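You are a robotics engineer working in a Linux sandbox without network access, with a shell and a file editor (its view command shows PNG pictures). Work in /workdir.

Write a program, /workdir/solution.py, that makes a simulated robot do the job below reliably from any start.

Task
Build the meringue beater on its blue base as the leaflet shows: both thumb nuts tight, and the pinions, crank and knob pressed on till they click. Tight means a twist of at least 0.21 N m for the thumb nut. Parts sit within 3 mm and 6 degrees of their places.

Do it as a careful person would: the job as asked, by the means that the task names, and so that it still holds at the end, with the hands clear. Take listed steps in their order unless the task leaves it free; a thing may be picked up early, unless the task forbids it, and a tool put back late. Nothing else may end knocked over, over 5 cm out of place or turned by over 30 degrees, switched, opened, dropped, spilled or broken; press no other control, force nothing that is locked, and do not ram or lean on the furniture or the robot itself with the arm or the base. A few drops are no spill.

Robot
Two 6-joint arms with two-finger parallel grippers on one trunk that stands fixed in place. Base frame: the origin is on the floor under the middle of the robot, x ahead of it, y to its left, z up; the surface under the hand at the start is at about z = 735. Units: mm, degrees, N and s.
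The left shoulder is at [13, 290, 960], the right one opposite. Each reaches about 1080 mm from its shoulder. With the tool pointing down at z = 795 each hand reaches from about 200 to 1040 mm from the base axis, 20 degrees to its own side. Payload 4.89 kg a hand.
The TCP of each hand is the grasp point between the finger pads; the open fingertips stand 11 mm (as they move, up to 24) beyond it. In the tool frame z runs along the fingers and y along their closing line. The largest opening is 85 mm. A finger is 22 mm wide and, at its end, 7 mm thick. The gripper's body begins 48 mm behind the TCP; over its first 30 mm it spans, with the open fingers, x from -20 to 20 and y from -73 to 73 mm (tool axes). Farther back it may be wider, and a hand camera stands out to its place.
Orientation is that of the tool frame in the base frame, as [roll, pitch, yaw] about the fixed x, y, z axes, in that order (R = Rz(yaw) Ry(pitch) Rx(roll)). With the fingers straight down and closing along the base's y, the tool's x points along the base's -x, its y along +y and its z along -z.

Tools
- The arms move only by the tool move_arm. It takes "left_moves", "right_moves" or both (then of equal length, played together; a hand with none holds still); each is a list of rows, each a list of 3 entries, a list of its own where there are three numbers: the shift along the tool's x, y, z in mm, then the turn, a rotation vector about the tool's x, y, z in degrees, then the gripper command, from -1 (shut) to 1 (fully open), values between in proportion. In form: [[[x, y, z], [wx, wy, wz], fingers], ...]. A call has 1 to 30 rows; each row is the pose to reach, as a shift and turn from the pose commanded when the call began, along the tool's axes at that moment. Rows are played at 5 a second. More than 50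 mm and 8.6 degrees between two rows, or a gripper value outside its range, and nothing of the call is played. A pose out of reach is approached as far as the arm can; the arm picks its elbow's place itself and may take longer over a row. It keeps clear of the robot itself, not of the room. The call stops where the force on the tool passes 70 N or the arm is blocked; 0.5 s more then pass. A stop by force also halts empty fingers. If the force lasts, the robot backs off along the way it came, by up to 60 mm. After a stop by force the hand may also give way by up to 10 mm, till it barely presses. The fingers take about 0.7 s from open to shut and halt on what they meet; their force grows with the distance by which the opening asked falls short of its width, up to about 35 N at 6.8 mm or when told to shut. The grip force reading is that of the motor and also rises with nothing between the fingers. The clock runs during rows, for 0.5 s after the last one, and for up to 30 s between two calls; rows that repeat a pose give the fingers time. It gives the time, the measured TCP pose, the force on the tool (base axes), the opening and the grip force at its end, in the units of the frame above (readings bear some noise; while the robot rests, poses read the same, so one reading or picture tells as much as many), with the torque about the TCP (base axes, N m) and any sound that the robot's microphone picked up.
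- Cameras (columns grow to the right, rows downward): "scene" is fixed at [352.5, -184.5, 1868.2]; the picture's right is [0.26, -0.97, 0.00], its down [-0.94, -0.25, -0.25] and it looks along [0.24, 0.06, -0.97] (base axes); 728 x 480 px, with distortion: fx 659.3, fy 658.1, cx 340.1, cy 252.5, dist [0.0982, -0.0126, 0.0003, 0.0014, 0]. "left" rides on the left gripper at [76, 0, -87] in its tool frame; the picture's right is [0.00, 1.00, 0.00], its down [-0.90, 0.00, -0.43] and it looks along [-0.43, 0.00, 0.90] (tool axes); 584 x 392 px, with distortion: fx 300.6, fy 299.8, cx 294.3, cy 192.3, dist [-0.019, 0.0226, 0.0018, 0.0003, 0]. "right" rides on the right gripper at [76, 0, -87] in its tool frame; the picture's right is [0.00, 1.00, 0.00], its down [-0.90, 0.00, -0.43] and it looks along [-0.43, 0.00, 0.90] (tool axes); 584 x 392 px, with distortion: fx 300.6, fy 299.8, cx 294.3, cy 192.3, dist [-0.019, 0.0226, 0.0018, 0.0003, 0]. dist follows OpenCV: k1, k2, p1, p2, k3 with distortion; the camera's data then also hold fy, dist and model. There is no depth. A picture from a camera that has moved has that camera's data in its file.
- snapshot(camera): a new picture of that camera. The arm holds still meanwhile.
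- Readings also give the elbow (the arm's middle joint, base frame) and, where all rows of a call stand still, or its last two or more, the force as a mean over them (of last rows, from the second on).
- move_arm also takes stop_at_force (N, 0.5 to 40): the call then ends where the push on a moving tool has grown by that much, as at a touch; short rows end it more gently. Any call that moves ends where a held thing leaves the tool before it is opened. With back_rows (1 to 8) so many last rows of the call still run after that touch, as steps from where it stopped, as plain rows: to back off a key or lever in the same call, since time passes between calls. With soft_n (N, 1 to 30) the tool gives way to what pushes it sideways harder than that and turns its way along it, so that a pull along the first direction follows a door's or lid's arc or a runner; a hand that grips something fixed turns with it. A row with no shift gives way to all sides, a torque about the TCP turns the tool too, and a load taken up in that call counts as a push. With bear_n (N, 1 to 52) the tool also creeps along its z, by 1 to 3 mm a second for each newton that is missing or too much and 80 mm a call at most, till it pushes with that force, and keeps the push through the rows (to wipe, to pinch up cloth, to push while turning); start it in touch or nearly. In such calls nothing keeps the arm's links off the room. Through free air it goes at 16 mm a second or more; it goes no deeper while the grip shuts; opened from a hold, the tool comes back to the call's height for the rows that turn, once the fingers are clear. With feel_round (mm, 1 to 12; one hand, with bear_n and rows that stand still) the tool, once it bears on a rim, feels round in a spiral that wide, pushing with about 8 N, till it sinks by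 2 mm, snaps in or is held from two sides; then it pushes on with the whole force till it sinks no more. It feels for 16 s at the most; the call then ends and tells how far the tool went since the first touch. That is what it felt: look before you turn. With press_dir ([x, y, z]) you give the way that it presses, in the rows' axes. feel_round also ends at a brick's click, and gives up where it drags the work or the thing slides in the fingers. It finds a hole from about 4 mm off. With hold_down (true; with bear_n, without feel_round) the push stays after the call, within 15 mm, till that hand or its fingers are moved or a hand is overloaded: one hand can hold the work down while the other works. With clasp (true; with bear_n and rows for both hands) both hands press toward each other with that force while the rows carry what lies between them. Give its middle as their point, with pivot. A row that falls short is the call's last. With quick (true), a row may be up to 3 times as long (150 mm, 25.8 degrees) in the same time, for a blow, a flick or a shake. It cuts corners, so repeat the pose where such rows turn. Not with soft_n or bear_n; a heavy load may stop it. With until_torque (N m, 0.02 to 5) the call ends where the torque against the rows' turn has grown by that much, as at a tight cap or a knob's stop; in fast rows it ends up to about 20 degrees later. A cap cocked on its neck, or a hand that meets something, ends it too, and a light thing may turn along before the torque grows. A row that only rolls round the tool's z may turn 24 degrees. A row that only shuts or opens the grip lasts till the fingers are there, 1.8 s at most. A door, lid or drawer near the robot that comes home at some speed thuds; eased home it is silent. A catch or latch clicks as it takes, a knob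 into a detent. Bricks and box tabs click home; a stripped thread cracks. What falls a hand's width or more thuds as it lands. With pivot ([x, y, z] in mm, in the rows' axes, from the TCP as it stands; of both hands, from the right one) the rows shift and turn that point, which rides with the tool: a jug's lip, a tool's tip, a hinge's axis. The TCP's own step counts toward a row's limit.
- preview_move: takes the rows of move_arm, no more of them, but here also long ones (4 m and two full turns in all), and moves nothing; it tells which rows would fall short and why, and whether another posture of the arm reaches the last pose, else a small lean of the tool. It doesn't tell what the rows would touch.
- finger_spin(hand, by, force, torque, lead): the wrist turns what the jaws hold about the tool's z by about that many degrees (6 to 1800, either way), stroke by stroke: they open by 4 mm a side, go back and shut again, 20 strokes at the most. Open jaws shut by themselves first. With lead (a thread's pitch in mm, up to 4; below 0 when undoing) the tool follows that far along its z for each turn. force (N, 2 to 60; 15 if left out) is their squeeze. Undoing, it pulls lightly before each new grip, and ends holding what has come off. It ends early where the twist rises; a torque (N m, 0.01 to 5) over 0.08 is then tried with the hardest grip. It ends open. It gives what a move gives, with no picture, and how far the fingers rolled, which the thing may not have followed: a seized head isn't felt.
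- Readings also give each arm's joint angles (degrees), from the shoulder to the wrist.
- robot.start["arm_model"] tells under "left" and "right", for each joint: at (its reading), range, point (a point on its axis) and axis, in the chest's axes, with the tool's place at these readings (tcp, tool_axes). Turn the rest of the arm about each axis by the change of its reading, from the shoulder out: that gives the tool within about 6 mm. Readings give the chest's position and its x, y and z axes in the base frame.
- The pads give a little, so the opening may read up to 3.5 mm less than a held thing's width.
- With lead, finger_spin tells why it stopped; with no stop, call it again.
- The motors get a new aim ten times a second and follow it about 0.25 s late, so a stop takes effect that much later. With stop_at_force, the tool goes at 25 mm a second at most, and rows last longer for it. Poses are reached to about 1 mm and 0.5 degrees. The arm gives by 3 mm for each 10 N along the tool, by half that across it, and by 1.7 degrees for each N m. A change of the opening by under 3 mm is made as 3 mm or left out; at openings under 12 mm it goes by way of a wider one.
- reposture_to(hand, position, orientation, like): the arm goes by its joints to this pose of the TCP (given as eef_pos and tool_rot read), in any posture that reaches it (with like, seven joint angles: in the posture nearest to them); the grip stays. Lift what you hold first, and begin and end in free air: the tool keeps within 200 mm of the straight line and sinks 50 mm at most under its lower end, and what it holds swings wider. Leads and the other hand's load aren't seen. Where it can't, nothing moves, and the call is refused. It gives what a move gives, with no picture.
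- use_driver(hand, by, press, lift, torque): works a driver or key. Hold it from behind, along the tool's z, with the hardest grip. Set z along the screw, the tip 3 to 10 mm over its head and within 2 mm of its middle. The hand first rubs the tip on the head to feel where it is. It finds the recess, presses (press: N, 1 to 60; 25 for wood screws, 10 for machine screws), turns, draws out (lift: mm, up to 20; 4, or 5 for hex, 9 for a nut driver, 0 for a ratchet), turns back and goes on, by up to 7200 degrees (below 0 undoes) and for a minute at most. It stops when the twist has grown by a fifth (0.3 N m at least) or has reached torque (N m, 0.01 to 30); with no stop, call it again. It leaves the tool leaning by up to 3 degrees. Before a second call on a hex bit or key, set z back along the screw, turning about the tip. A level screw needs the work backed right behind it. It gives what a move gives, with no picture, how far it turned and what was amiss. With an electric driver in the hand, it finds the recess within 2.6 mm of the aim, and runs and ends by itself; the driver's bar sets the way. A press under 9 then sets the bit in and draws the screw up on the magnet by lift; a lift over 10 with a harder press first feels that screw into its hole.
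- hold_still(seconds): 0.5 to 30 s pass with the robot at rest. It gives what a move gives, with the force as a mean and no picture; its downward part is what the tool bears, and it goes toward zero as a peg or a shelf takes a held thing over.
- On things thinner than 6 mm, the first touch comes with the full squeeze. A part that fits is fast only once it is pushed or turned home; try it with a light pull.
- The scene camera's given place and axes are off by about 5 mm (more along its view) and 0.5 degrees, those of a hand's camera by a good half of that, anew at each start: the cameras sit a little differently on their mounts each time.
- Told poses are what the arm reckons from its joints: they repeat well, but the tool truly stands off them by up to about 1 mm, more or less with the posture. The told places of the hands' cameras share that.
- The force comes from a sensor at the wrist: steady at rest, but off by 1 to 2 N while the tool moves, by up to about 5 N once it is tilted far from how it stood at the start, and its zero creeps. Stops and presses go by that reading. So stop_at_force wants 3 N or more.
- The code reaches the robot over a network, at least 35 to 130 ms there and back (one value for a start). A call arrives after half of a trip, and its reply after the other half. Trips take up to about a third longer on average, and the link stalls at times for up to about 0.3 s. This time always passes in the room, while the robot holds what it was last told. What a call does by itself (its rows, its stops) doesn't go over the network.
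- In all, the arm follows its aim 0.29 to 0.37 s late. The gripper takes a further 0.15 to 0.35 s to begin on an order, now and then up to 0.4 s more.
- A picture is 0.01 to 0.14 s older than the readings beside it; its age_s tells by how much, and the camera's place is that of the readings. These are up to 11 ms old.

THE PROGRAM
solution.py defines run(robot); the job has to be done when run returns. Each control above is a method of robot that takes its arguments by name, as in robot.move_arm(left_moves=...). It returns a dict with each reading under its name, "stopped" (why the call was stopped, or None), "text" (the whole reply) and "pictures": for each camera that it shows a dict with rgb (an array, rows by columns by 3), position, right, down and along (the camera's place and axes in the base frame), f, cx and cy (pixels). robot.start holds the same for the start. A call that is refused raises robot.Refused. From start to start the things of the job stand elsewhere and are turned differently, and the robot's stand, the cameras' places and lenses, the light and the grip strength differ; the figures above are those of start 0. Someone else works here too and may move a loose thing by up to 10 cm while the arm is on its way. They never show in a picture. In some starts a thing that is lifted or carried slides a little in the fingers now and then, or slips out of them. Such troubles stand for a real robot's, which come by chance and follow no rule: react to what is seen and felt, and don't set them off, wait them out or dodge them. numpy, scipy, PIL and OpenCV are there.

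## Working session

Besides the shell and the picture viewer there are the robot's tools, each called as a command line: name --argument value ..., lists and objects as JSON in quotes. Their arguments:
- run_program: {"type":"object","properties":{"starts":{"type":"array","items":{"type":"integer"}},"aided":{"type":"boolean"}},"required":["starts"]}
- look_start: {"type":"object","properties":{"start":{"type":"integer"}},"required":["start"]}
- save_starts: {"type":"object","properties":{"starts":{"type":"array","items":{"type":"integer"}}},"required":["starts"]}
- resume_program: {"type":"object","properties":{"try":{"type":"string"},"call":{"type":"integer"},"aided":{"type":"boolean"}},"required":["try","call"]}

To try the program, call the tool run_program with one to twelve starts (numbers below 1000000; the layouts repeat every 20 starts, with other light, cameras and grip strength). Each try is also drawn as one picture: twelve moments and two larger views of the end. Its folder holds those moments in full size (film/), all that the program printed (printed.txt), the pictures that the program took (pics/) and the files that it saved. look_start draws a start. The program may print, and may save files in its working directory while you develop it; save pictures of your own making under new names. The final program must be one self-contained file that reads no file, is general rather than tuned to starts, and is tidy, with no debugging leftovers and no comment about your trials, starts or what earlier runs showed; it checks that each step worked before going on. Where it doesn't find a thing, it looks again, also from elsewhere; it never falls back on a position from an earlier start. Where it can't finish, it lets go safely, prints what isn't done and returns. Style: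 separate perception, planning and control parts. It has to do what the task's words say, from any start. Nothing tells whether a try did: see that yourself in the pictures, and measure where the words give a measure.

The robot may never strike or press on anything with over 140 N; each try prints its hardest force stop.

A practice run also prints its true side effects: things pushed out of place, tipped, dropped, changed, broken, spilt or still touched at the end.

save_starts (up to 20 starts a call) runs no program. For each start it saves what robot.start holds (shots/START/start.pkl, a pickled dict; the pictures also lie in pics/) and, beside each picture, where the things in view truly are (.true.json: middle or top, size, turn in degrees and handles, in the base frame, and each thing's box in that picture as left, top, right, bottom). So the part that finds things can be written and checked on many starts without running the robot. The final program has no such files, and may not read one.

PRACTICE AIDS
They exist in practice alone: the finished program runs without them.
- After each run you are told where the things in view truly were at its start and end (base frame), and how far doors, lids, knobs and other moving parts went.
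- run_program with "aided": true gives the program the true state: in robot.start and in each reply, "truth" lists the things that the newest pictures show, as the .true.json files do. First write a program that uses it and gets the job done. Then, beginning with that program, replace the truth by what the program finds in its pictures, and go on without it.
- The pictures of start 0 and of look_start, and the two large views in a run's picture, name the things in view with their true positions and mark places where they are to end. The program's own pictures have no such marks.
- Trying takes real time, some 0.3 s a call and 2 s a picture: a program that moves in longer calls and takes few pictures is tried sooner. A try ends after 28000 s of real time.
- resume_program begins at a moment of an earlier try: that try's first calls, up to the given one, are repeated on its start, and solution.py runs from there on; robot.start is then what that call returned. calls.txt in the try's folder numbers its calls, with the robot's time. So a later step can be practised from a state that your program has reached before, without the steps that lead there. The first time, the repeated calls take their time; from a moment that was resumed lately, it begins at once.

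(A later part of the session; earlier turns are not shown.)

```bash
cd /workdir; ls; wc -l src/*.py; ls runs | tail -20
```

```text
__pycache__
all2.sh
build.py
c1.py
crop.py
d1.py
d2.py
d3.py
devlib.py
dims.py
dv.py
e1.py
e2.py
e3.py
e4.py
e5.py
e6.py
ed.py
exp_lib.py
flt.sh
hooks.py
lay.py
m1.py
m2.py
m3.py
m4.py
m5.py
m6.py
meas.py
ortho_dev.py
p0.py
p1.py
p2.py
pics
runs
s1.py
s2.py
s3.py
s4.py
s5.py
s6.py
s7.py
s8.py
s9.py
shots
solution.py
src
start0
state
t1.py
tmp
v.py
w.py
   12 src/00_head.py
  234 src/10_geometry.py
  277 src/20_parts.py
  233 src/30_vision.py
  226 src/35_survey.py
  203 src/37_scene.py
  197 src/40_planning.py
  204 src/45_moves.py
  115 src/50_control.py
  383 src/60_job.py
 2084 total
011_start28
011_start29
012_start30
012_start31
012_start32
012_start33
012_start34
012_start35
012_start36
012_start37
012_start38
012_start39
013_start0
013_start13
013_start3
013_start7
014_start0
014_start11
014_start13
014_start3
```

```bash
cd /workdir; cat src/00_head.py src/10_geometry.py src/20_parts.py
```

```text
"""Builds the meringue beater on its base, in the order of the leaflet."""

from copy import copy
from dataclasses import dataclass, field, replace
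from functools import cached_property, lru_cache
from itertools import product

import cv2
import numpy as np
from scipy.ndimage import label, median_filter, minimum_filter1d
from scipy.spatial import ConvexHull
from scipy.spatial.transform import Rotation
# ----------------------------------------------------------------------------
# Geometry: poses are 4 x 4 matrices, lengths are mm, angles are degrees
# ----------------------------------------------------------------------------

UP = np.array([0.0, 0.0, 1.0])


def pose(position=(0, 0, 0), rotation=None):
    T = np.eye(4)
    T[:3, 3] = position
    if rotation is not None:
        T[:3, :3] = rotation
    return T


def turn(x=0.0, y=0.0, z=0.0):
    """The pose that turns by a rotation vector."""
    return pose(rotation=cv2.Rodrigues(np.radians([float(x), float(y), float(z)]))[0])


def shift(x=0.0, y=0.0, z=0.0):
    return pose((x, y, z))


def inverse(T):
    return pose(-T[:3, :3].T @ T[:3, 3], T[:3, :3].T)


def apply(T, points):
    return np.asarray(points, float) @ T[:3, :3].T + T[:3, 3]


def rotation_vector(T):
    return Rotation.from_matrix(T[:3, :3]).as_rotvec(degrees=True)


def heading(T):
    """The direction of a pose's x axis, seen from above."""
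    return np.degrees(np.arctan2(T[1, 0], T[0, 0]))


def tilt(T):
    """The angle between a pose's z axis and the vertical."""
    return np.degrees(np.arccos(np.clip(T[2, 2], -1, 1)))


def wrap(angle, period=360.0):
    return (angle + period / 2) % period - period / 2


def norm(v):
    return np.linalg.norm(v, axis=-1)


def unit(v):
    return v / (norm(v)[..., None] + 1e-12)


def about(point, T):
    """The motion T, carried out about the given point."""
    return shift(*point) @ T @ shift(*-np.asarray(point, float))


def blend(A, B, t):
    """The pose at fraction t of the straight way from A to B."""
    T = A @ turn(*(t * rotation_vector(inverse(A) @ B)))
    T[:3, 3] = (1 - t) * A[:3, 3] + t * B[:3, 3]
    return T


def circle(x, y, radius, count=72):
    a = np.linspace(0, 2 * np.pi, count, endpoint=False)
    return np.c_[x + radius * np.cos(a), y + radius * np.sin(a)]


def rectangle(x0, y0, x1, y1):
    return np.array([(x0, y0), (x1, y0), (x1, y1), (x0, y1)], float)


def hull(*circles):
    """The convex outline round circles given as (x, y, radius)."""
    points = np.vstack([circle(*c) for c in circles])
    return points[ConvexHull(points).vertices]


def resample(outline, spacing):
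    """Evenly spaced points of a closed, anticlockwise outline, and its directions there."""
    closed = np.vstack([outline, outline[:1]])
    sides = np.diff(closed, axis=0)
    run = np.r_[0, np.cumsum(norm(sides))]
    count = max(int(round(run[-1] / spacing)), 12)
    at = (np.arange(count) + 0.5) * run[-1] / count
    side = np.searchsorted(run, at) - 1
    along = unit(sides[side])
    return closed[side] + along * (at - run[side])[:, None], along


class Field:
    """The signed distance to a flat figure, tabulated on a grid."""

    def __init__(self, outline, holes=()):
        self.cell = max(0.2, np.ptp(outline, axis=0).max() / 600)
        self.corner = outline.min(0) - 6
        self.size = np.ceil((outline.max(0) + 6 - self.corner) / self.cell).astype(int)
        inside = np.zeros(self.size[::-1], np.uint8)
        for figure, value in [(outline, 1)] + [(hole, 0) for hole in holes]:
            grid = np.round((figure - self.corner) / self.cell * 16).astype(np.int32)
            cv2.fillPoly(inside, [grid], value, shift=4)
        outward = cv2.distanceTransform(1 - inside, cv2.DIST_L2, 5)
        inward = cv2.distanceTransform(inside, cv2.DIST_L2, 5)
        self.table = (outward - np.maximum(inward - 1, 0)) * self.cell

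    def __call__(self, u, v):
        u, v = (u - self.corner[0]) / self.cell, (v - self.corner[1]) / self.cell
        i, j = np.clip(u, 0, self.size[0] - 1), np.clip(v, 0, self.size[1] - 1)
        du, dv = np.abs(u - i) * self.cell, np.abs(v - j) * self.cell
        near = self.table[(j + 0.5).astype(int), (i + 0.5).astype(int)]
        return np.where(du + dv > 0, np.hypot(du, dv) + near * np.where(du * dv > 0, 0.6, 1.0), near)


class Shape:
    """A solid made of turned and of extruded pieces, with the edges that a camera sees of it."""

    def __init__(self, spacing=2.0):
        self.spacing = spacing
        self.pieces = []
        self.cones = []
        self.lumps = []
        self.points = np.zeros((0, 3))
        self.tangents = np.zeros((0, 3))
        self.skin = np.zeros((0, 3))

    def line(self, outline, z, spacing=None):
        """Adds a closed, level edge."""
        flat, along = resample(outline, spacing or self.spacing)
        self.points = np.vstack([self.points, np.c_[flat, np.full(len(flat), z)]])
        self.tangents = np.vstack([self.tangents, np.c_[along, np.zeros(len(flat))]])
        return self

    def upright(self, x, y, z0, z1):
        """Adds a vertical edge."""
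        z = np.arange(z0 + self.spacing / 2, z1, self.spacing)
        self.points = np.vstack([self.points, np.c_[np.full(len(z), x), np.full(len(z), y), z]])
        self.tangents = np.vstack([self.tangents, np.tile(UP, (len(z), 1))])
        return self

    def turned(self, profile, rims=(), sides=True, x=0.0, y=0.0, solid=True):
        """Adds a body of revolution. profile: (radius, z) corners, from the bottom round the
        outside to the top; rims: which of them show as circles; sides: whether its flanks show."""
        profile = np.array(profile, float)
        if solid:
            mirrored = profile.copy()
            mirrored[profile[:, 0] == 0, 0] = -5
            self.pieces.append((Field(mirrored), (x, y), None))
        for r, z in profile[list(rims)]:
            self.line(circle(x, y, r), z)
        rings = np.array([np.c_[circle(x, y, r, 16), np.full(16, z)] for r, z in profile])
        if profile[:, 0].min() > 20:
            self.lumps += [rings[:, [k - 1, k]].reshape(-1, 3) for k in range(16)]
        else:
            self.lumps += [np.vstack(pair) for pair in zip(rings[:-1], rings[1:])]
        for (r0, z0), (r1, z1) in zip(profile[:-1], profile[1:]):
            if sides and z1 - z0 >= 2.5:
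                self.cones.append((x, y, r0, z0, r1, z1))
            for t in np.linspace(0, 1, int(np.hypot(r1 - r0, z1 - z0) / 6) + 2):
                r, z = r0 + t * (r1 - r0), z0 + t * (z1 - z0)
                ring = circle(x, y, r, int(r) + 4)
                self.skin = np.vstack([self.skin, np.c_[ring, np.full(len(ring), z)]])
        return self

    def extruded(self, outline, z0, z1, holes=(), edges=True, corners=False):
        """Adds a plate with round holes (x, y, radius)."""
        self.pieces.append((Field(outline, [circle(*hole) for hole in holes]), None, (z0, z1)))
        for z in (z0, z1) if edges else ():
            for figure in [outline] + [circle(*hole) for hole in holes]:
                self.line(figure, z)
        for x, y in outline if corners else ():
            self.upright(x, y, z0, z1)
        rim = np.vstack([resample(outline, 6.0)[0], outline[:4]])
        self.lumps.append(np.vstack([np.c_[rim, np.full(len(rim), z)] for z in (z0, z1)]))
        for z in np.linspace(z0, z1, int((z1 - z0) / 6) + 2):
            self.skin = np.vstack([self.skin, np.c_[rim, np.full(len(rim), z)]])
        return self

    @cached_property
    def bounds(self):
        return self.skin.min(0), self.skin.max(0)

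    @cached_property
    def corners(self):
        return np.array(list(product(*np.transpose(self.bounds))))

    @cached_property
    def middle(self):
        return (self.bounds[0] + self.bounds[1]) / 2

    @cached_property
    def size(self):
        return norm(self.bounds[1] - self.bounds[0])

    def distance(self, points, reach=np.inf):
        """The signed distance of points; beyond the given reach, only a lower bound of it."""
        low, high = self.bounds
        result = norm(np.maximum(np.maximum(low - points, points - high), 0))
        near = result <= reach
        x, y, z = points[near].T
        best = np.full(len(x), np.inf)
        for field, axis, span in self.pieces:
            if axis is not None:
                d = field(np.hypot(x - axis[0], y - axis[1]), z)
            else:
                flat, high = field(x, y), np.maximum(span[0] - z, z - span[1])
                d = np.where((flat > 0) & (high > 0), np.hypot(flat, high), np.maximum(flat, high))
            best = np.minimum(best, d)
        result[near] = best
        return result

    def edges(self, eye):
        """Points and directions of all edges and silhouettes, for an eye in the shape's frame."""
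        points, tangents = [self.points], [self.tangents]
        for x, y, r0, z0, r1, z1 in self.cones:
            dx, dy = eye[0] - x, eye[1] - y
            cosine = (r0 + (r1 - r0) / (z1 - z0) * (eye[2] - z0)) / max(np.hypot(dx, dy), 1e-6)
            if abs(cosine) >= 0.98:
                continue
            count = max(int((z1 - z0) / self.spacing), 1)
            t = ((np.arange(count) + 0.5) / count)[:, None]
            for sign in (-1, 1):
                a = np.arctan2(dy, dx) + sign * np.arccos(cosine)
                low = np.array([x + r0 * np.cos(a), y + r0 * np.sin(a), z0])
                high = np.array([x + r1 * np.cos(a), y + r1 * np.sin(a), z1])
                points.append(low + t * (high - low))
                tangents.append(np.tile(unit(high - low), (count, 1)))
        return np.vstack(points), np.vstack(tangents)
# ----------------------------------------------------------------------------
# The things of the job. A part's frame has its origin under its axis, with z
# up, x along the line of the posts and y toward the back as it sits in the
# finished beater.
# ----------------------------------------------------------------------------

BENCH_Z = 735.0
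POST_X = 82.0
WHISK_X, WHISK_Y = 21.0, -12.0
GEAR_Y = 19.7
CRANK_THROW = 48.0
RACK_HOLE_X = 34.0
PAD_WIDTH, PAD_LENGTH, PAD_THICKNESS = 22.0, 37.5, 7.5
FULL_OPENING = 85.2


def fingertip(opening):
    """How far the fingertips stand beyond the TCP."""
    return float(np.interp(opening, [0, 10, 21, 32, 43, 54, 64, 75, 85.3],
                           [24.1, 24.4, 24.2, 23.4, 22.1, 20.2, 17.8, 14.6, 10.9]))


@dataclass(eq=False)
class Grip:
    """A way to hold a part."""
    held: np.ndarray        # the part's pose in the tool frame
    point: tuple            # of the part, between the pads
    width: float
    opening: float          # of the jaws on the way in and out
    lean: float             # of the tool, from the part's axis
    risk: float

    def spun(self, held):
        """The same grip on a round part that is turned about its axis."""
        return replace(self, held=held, point=apply(inverse(held) @ self.held, self.point))


def grips(point, width, depths, closing=90.0, room=16.0, flips=(0,), risk=0.0, axis=np.eye(4)):
    """Grips on a point of a part. depths: for each lean, how far the point lies inside the fingertips.
    axis: turns the direction from which the leans count."""
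    result = []
    for flip, (lean, depth) in product(flips, depths.items()):
        for signed in sorted({lean, -lean}):
            tool = shift(*point) @ axis @ turn(z=closing - 90 + flip) @ turn(y=180 + signed)
            tool = tool @ shift(z=depth - fingertip(width))
            result.append(Grip(inverse(tool), point, width, min(width + room, FULL_OPENING), lean, risk))
    return result


@dataclass(eq=False)
class Rest:
    """A way in which a part stays on the bench."""
    pose: np.ndarray        # above a point of the bench
    level: float            # the height at which its colour shows
    period: float = 360.0   # it looks the same after this turn; 0 where it is round
    risk: float = None      # of setting it down this way; None where that is never done
    depth: float = 1.0      # how far above `level` it adds to the coloured patch
    tips: tuple = (0,)      # it falls into this rest when let go at these angles about its x axis


@dataclass(eq=False)
class Kind:
    name: str
    shape: Shape
    colour: str
    rests: list
    sure: float             # the score from which a sighting of it is believed
    count: int = 1
    round: bool = False
    grips: list = field(default_factory=list)


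def lying(shape, roll):
    """The pose in which a shape rests on the bench once it is turned by `roll`."""
    x, y, _ = apply(roll, shape.middle)
    return shift(-x, -y, -apply(roll, shape.skin)[:, 2].min()) @ roll


def teeth(count, root, tip):
    middle = (root + tip) / 2
    tooth = np.array([(root, -1.58), (middle, -1.58), (tip, -0.8), (tip, 0.8), (middle, 1.58), (root, 1.58)])
    return np.vstack([tooth @ turn(z=360 * k / count)[:2, :2].T for k in range(count)])


def base_kind():
    shape = Shape(3.0).extruded(hull(*[(i * 80, j * 40, 26) for i in (1, -1) for j in (1, -1)]), 3, 14.8)
    shape.turned([(52.4, 14.8), (55, 14.8), (55, 20.6), (52.4, 20.6)], rims=(1, 2, 3), sides=False)
    for x in (POST_X, -POST_X):
        shape.turned([(0, 14.8), (10, 14.8), (9, 20.7), (6.9, 20.7), (6.9, 132), (3.9, 132), (3.9, 186.8),
                      (2.8, 188), (0, 188)], rims=(1, 2, 4, 6), x=x)
    by_post = [grip for x, closing in product((POST_X, -POST_X), (0, 45, 90, 135))
               for grip in grips((x, 0, 42), 13.8, {44: 6}, closing, flips=(0, 180))]
    return Kind('base', shape, 'blue', [Rest(pose(), 14, 180)], 1.15, grips=by_post)


def jar_kind():
    shape = Shape(3.0).turned([(0, 0), (49.5, 0), (50, 112), (47.5, 112), (47, 4), (0, 4)], sides=False)
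    for z, radius in ((30.6, 49.5), (55.6, 49.5), (81.7, 49.5), (110.5, 49.5)):
        shape.line(circle(0, 0, radius), z)
    return Kind('jar', shape, 'glass', [Rest(pose(), 110.5, 0, 0)], 0.52, round=True,
                grips=grips((0, 48.1, 100), 4, {0: 14, 15: 14, 30: 14}, room=22, flips=(0, 180)))


def seal_kind():
    shape = Shape(2.5).turned([(45.5, 7), (50.5, 7), (50.5, 0), (53, 0), (53, 12), (45.5, 12)],
                              rims=(0, 3, 4, 5))
    return Kind('seal', shape, 'red', [Rest(pose(), 11, 0, 0)], 1.05, round=True,
                grips=grips((0, 48.6, 9), 8.8, {0: 6.5, 15: 4.5}, room=13, flips=(0, 180)))


def deck_kind():
    outline = hull((POST_X, 0, 13), (-POST_X, 0, 13), (0, 0, 56.5))
    shape = Shape(2.5).extruded(outline, 0, 8, [(x, WHISK_Y, 17.5) for x in (WHISK_X, -WHISK_X)])
    for x in (POST_X, -POST_X):
        shape.turned([(5.7, 8), (10.5, 8), (10.5, 34), (5.7, 34)], rims=(1, 2, 3), x=x)
    shape.turned([(5.2, 8), (8.3, 8), (8.3, 18), (5.2, 18)], rims=(1, 2, 3), y=GEAR_Y)
    return Kind('deck', shape, 'blue', [Rest(pose(), 7, risk=0)], 1.15,
                grips=grips((0, WHISK_Y, 4), 14.5, {0: 2.5}, closing=0, room=9, flips=(0, 180))
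                + grips((0, GEAR_Y, 14), 16.6, {0: 4.5, 20: 1}, flips=(0, 180), risk=6))


def whisk_kind():
    shape = Shape(1.5).turned([(0, 0), (6, 1), (13, 14), (15, 27), (13.7, 39), (3, 68), (0, 68)], sides=False)
    shape.turned([(0, 68), (2.5, 68), (2.5, 107.5), (15.3, 107.5), (16.6, 109), (16.6, 115.5), (20.1, 115.5),
                  (20.1, 118.3), (7, 118.3), (7, 123.3), (4, 123.3), (4, 138.6), (2.8, 140), (0, 140)],
                 rims=(3, 6, 7, 8, 9, 11))
    rests = [Rest(pose(), 117, 0, 6), Rest(lying(shape, turn(y=86.7)), 20, risk=1),
             Rest(lying(shape, turn(y=93)), 24)]
    return Kind('whisk', shape, 'grey', rests, 0.95, 2, True,
                grips((0, 0, 132), 8, {0: 7, 15: 6, 30: 3.8, 42: 1.9})
                + grips((0, 0, 88), 5, {87: 12, 107: 11}, risk=1))


def pinion_kind():
    shape = Shape(0.8).extruded(teeth(11, 7.7, 12.35), 0, 10, [(0, 0, 4.7)])
    shape.turned([(4.7, 10), (8, 10), (8, 16), (4.7, 16)], rims=(2, 3))
    return Kind('pinion', shape, 'yellow', [Rest(pose(), 9, 360 / 11, 0)], 0.6, 2, True,
                grips((0, 0, 9), 21, {0: 7, 15: 4.5, 30: 2}))


def gear_kind():
    holes = [(x, y, 4.25) for x, y in circle(0, 0, 15.47, 6)]
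    shape = Shape(1.2).extruded(teeth(30, 25.25, 29.2), 15.6, 24.2, holes)
    shape.turned([(0, 0), (4, 0), (4, 15.6), (0, 15.6)])
    shape.turned([(0, 24.2), (5.5, 24.2), (5.5, 41.6), (3.53, 42.6), (3.53, 55), (2.5, 56), (0, 56)], rims=(1, 2, 4))
    return Kind('gear', shape, 'red', [Rest(pose(), 23, 60, 4)], 0.6, round=True,
                grips=grips((0, 0, 35), 11, {0: 8.5, 15: 6, 30: 3.8}))


def bridge_kind():
    outline = hull((POST_X, 0, 12.1), (-POST_X, 0, 12.1), (0, GEAR_Y, 15.8))
    shape = Shape(2.0).extruded(outline, 0, 6, [(POST_X, 0, 5.75), (-POST_X, 0, 5.75), (0, GEAR_Y, 6.4)])
    return Kind('bridge', shape, 'grey', [Rest(shift(z=16), 21), Rest(pose(), 5, risk=0)], 1.25,
                grips=grips((0, 11.7, 3), 47.6, {0: 5, 15: 3}, flips=(0, 180))
                + grips((0, 11.7, 3), 47.6, {0: 1.8}, flips=(0, 180), risk=2))


def nut_kind():
    shape = Shape(1.0).turned([(3.9, 0), (7, 0), (7, 6), (13.8, 6), (13.8, 15.2), (13, 16), (3.9, 16)], rims=(3, 4, 6))
    return Kind('nut', shape, 'grey', [Rest(pose(), 15, 0, 0)], 1.15, 2, True,
                grips((0, 0, 11), 27.6, {0: 8, 15: 6, 30: 4}))


def crank_kind():
    shape = Shape(1.0).turned([(4.4, 0), (10, 0), (10, 19), (8.6, 20), (0, 20)], rims=(0, 1, 2))
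    shape.extruded(rectangle(8.7, -5.1, CRANK_THROW - 6.2, 5.1), 0, 7.8)
    shape.turned([(0, 0), (8, 0), (8, 9), (2.4, 9), (2.4, 26), (0, 26)], rims=(1, 2, 4), x=CRANK_THROW)
    sides = [Rest(lying(shape, turn(x=90 * s) @ turn(z=-2.4 * s)), 10, risk=1) for s in (1, -1)]
    upright = grips((0, 0, 11), 20, {0: 8.5, 15: 6}, flips=(0, 180))
    slanted = grips((0, 0, 21.3), 20, {70: 4.8}, closing=0, room=12, flips=(0, 180), risk=1)
    endwise = [grip for side in (90, -90)
               for grip in grips((0, 0, 10), 20, {0: 7.5, 22: 4}, flips=(0, 180), risk=1, axis=turn(x=side))]
    return Kind('crank', shape, 'grey', sides + [Rest(pose(), 7, risk=0, tips=(0, 22, -22))], 1.2,
                grips=upright + slanted + endwise)


def knob_kind():
    shape = Shape(1.0).turned([(3, 0), (8.3, 0), (8, 5.8), (11.65, 18), (12.5, 25), (10.5, 32.1), (5, 35.3), (0, 36)],
                              rims=(0, 1, 5))
    return Kind('knob', shape, 'rough', [Rest(lying(shape, turn(y=81.5)), 13, risk=1), Rest(pose(), 25, 0, 3)],
                0.9, round=True, grips=grips((0, 0, 24), 25, {0: 12, 20: 9, 40: 4.6, 55: 6.5, 68: 8.3, 82: 10, 105: 7}))


def rack_kind():
    shape = Shape(4.0).extruded(rectangle(-67.5, -38, 67.5, 38), 0, 7)
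    shape.extruded(rectangle(-67.5, -26, 67.5, 26), 122, 130, [(x, 0, 17.7) for x in (RACK_HOLE_X, -RACK_HOLE_X)])
    for x in (-67.5, 60.5):
        shape.extruded(rectangle(x, -26, x + 7, 26), 7, 122, edges=False, corners=True)
    return Kind('rack', shape, 'grey', [Rest(pose(), 6, 180)], 0.95)


def block_kind():
    shape = Shape(2.0).extruded(rectangle(-23, -23, 23, 23), 0, 18, [(0, 0, 4.5)])
    return Kind('block', shape, 'wood', [Rest(pose(), 17, 90)], 1.15)


def bridge_rest_kind():
    shape = Shape(3.0).extruded(rectangle(-104, -15, 104, 27), 0, 5)
    for x in (-61, 49):
        shape.extruded(rectangle(x, -15, x + 12, 27), 5, 16)
    return Kind('bridge rest', shape, 'wood', [], np.inf)


def leaflet_kind():
    shape = Shape(8.0).extruded(rectangle(-210.5, 0, 210.5, 300), -3, 0)
    return Kind('leaflet', shape, 'foreign', [Rest(shift(z=4.5) @ turn(x=60), 4, depth=250)], 1.2)


BASE, JAR, SEAL, DECK, WHISK = base_kind(), jar_kind(), seal_kind(), deck_kind(), whisk_kind()
PINION, GEAR, BRIDGE, NUT = pinion_kind(), gear_kind(), bridge_kind(), nut_kind()
CRANK, KNOB, RACK, BLOCK = crank_kind(), knob_kind(), rack_kind(), block_kind()
BRIDGE_REST, LEAFLET = bridge_rest_kind(), leaflet_kind()


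@dataclass(eq=False)
class Body:
    """A thing and where it is believed to be."""
    kind: Kind
    pose: np.ndarray
    built_in: bool = False

    @property
    def middle(self):
        return apply(self.pose, self.kind.shape.middle)

    @property
    def loose(self):
        """Whether it is a part that still waits to be built in."""
        return bool(self.kind.grips) and not self.built_in

    def distance(self, points, reach=np.inf):
        return self.kind.shape.distance(apply(inverse(self.pose), points), reach)


def pressing(height):
    """The shut fingertips, upright on a part's top."""
    return grips((0, 0, height), 0, {0: 0}, room=0)[0]


@dataclass(eq=False)
class Step:
    """One part of the leaflet."""
    name: str
    kind: Kind
    seat: tuple             # of the part's origin, in the frame of the base
    rise: float             # this far above its seat it is still free of the beater
    slack: float = 2.5      # this far above its seat it may come to rest when lowered
    host: str = None        # the earlier part that it is centred on, where not the base
    press: Grip = None      # how it is pressed home
    screw: Grip = None      # how it is screwed tight


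STEPS = [
    Step('jar', JAR, (0, 0, 15), 12),
    Step('seal', SEAL, (0, 0, 120), 14, 4, 'jar'),
    Step('deck', DECK, (0, 0, 132), 63, 4),
    Step('left whisk', WHISK, (-WHISK_X, WHISK_Y, 24.5), 123, 3, 'deck'),
    Step('right whisk', WHISK, (WHISK_X, WHISK_Y, 24.5), 123, 3, 'deck'),
    Step('left pinion', PINION, (-WHISK_X, WHISK_Y, 148), 23, 5, 'left whisk', press=pressing(16)),
    Step('right pinion', PINION, (WHISK_X, WHISK_Y, 148), 23, 5, 'right whisk', press=pressing(16)),
    Step('drive gear', GEAR, (0, GEAR_Y, 134), 23, 3, 'deck'),
    Step('bridge', BRIDGE, (0, 0, 166), 31, 3),
    Step('left thumb nut', NUT, (-POST_X, 0, 172), 23, 11, screw=NUT.grips[0]),
    Step('right thumb nut', NUT, (POST_X, 0, 172), 23, 11, screw=NUT.grips[0]),
    Step('crank', CRANK, (0, GEAR_Y, 176), 21, 7, 'drive gear', press=pressing(20)),
    Step('knob', KNOB, (CRANK_THROW, GEAR_Y, 185), 24, 8, 'crank', press=pressing(36)),
]


def finger_blocks(opening):
    """The corners, in the tool frame, of convex blocks that make up the fingers."""
    y, tip = opening / 2, fingertip(opening)
    pad = rectangle(y, tip - PAD_LENGTH, y + PAD_THICKNESS, tip)
    bone = rectangle(y + 6, tip - 40, y + 14, tip - 6)
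    links = [(y - 1, tip - 42), (y + 14, tip - 37), (y + 34, tip - 45), (y / 2 + 54, -66), (y / 2 - 1, -66)]
    return [np.array([(x, side * u, v) for u, v in outline for x in (-half, half)])
            for outline, half in ((pad, PAD_WIDTH / 2), (bone, 8), (links, 19)) for side in (1, -1)]
```

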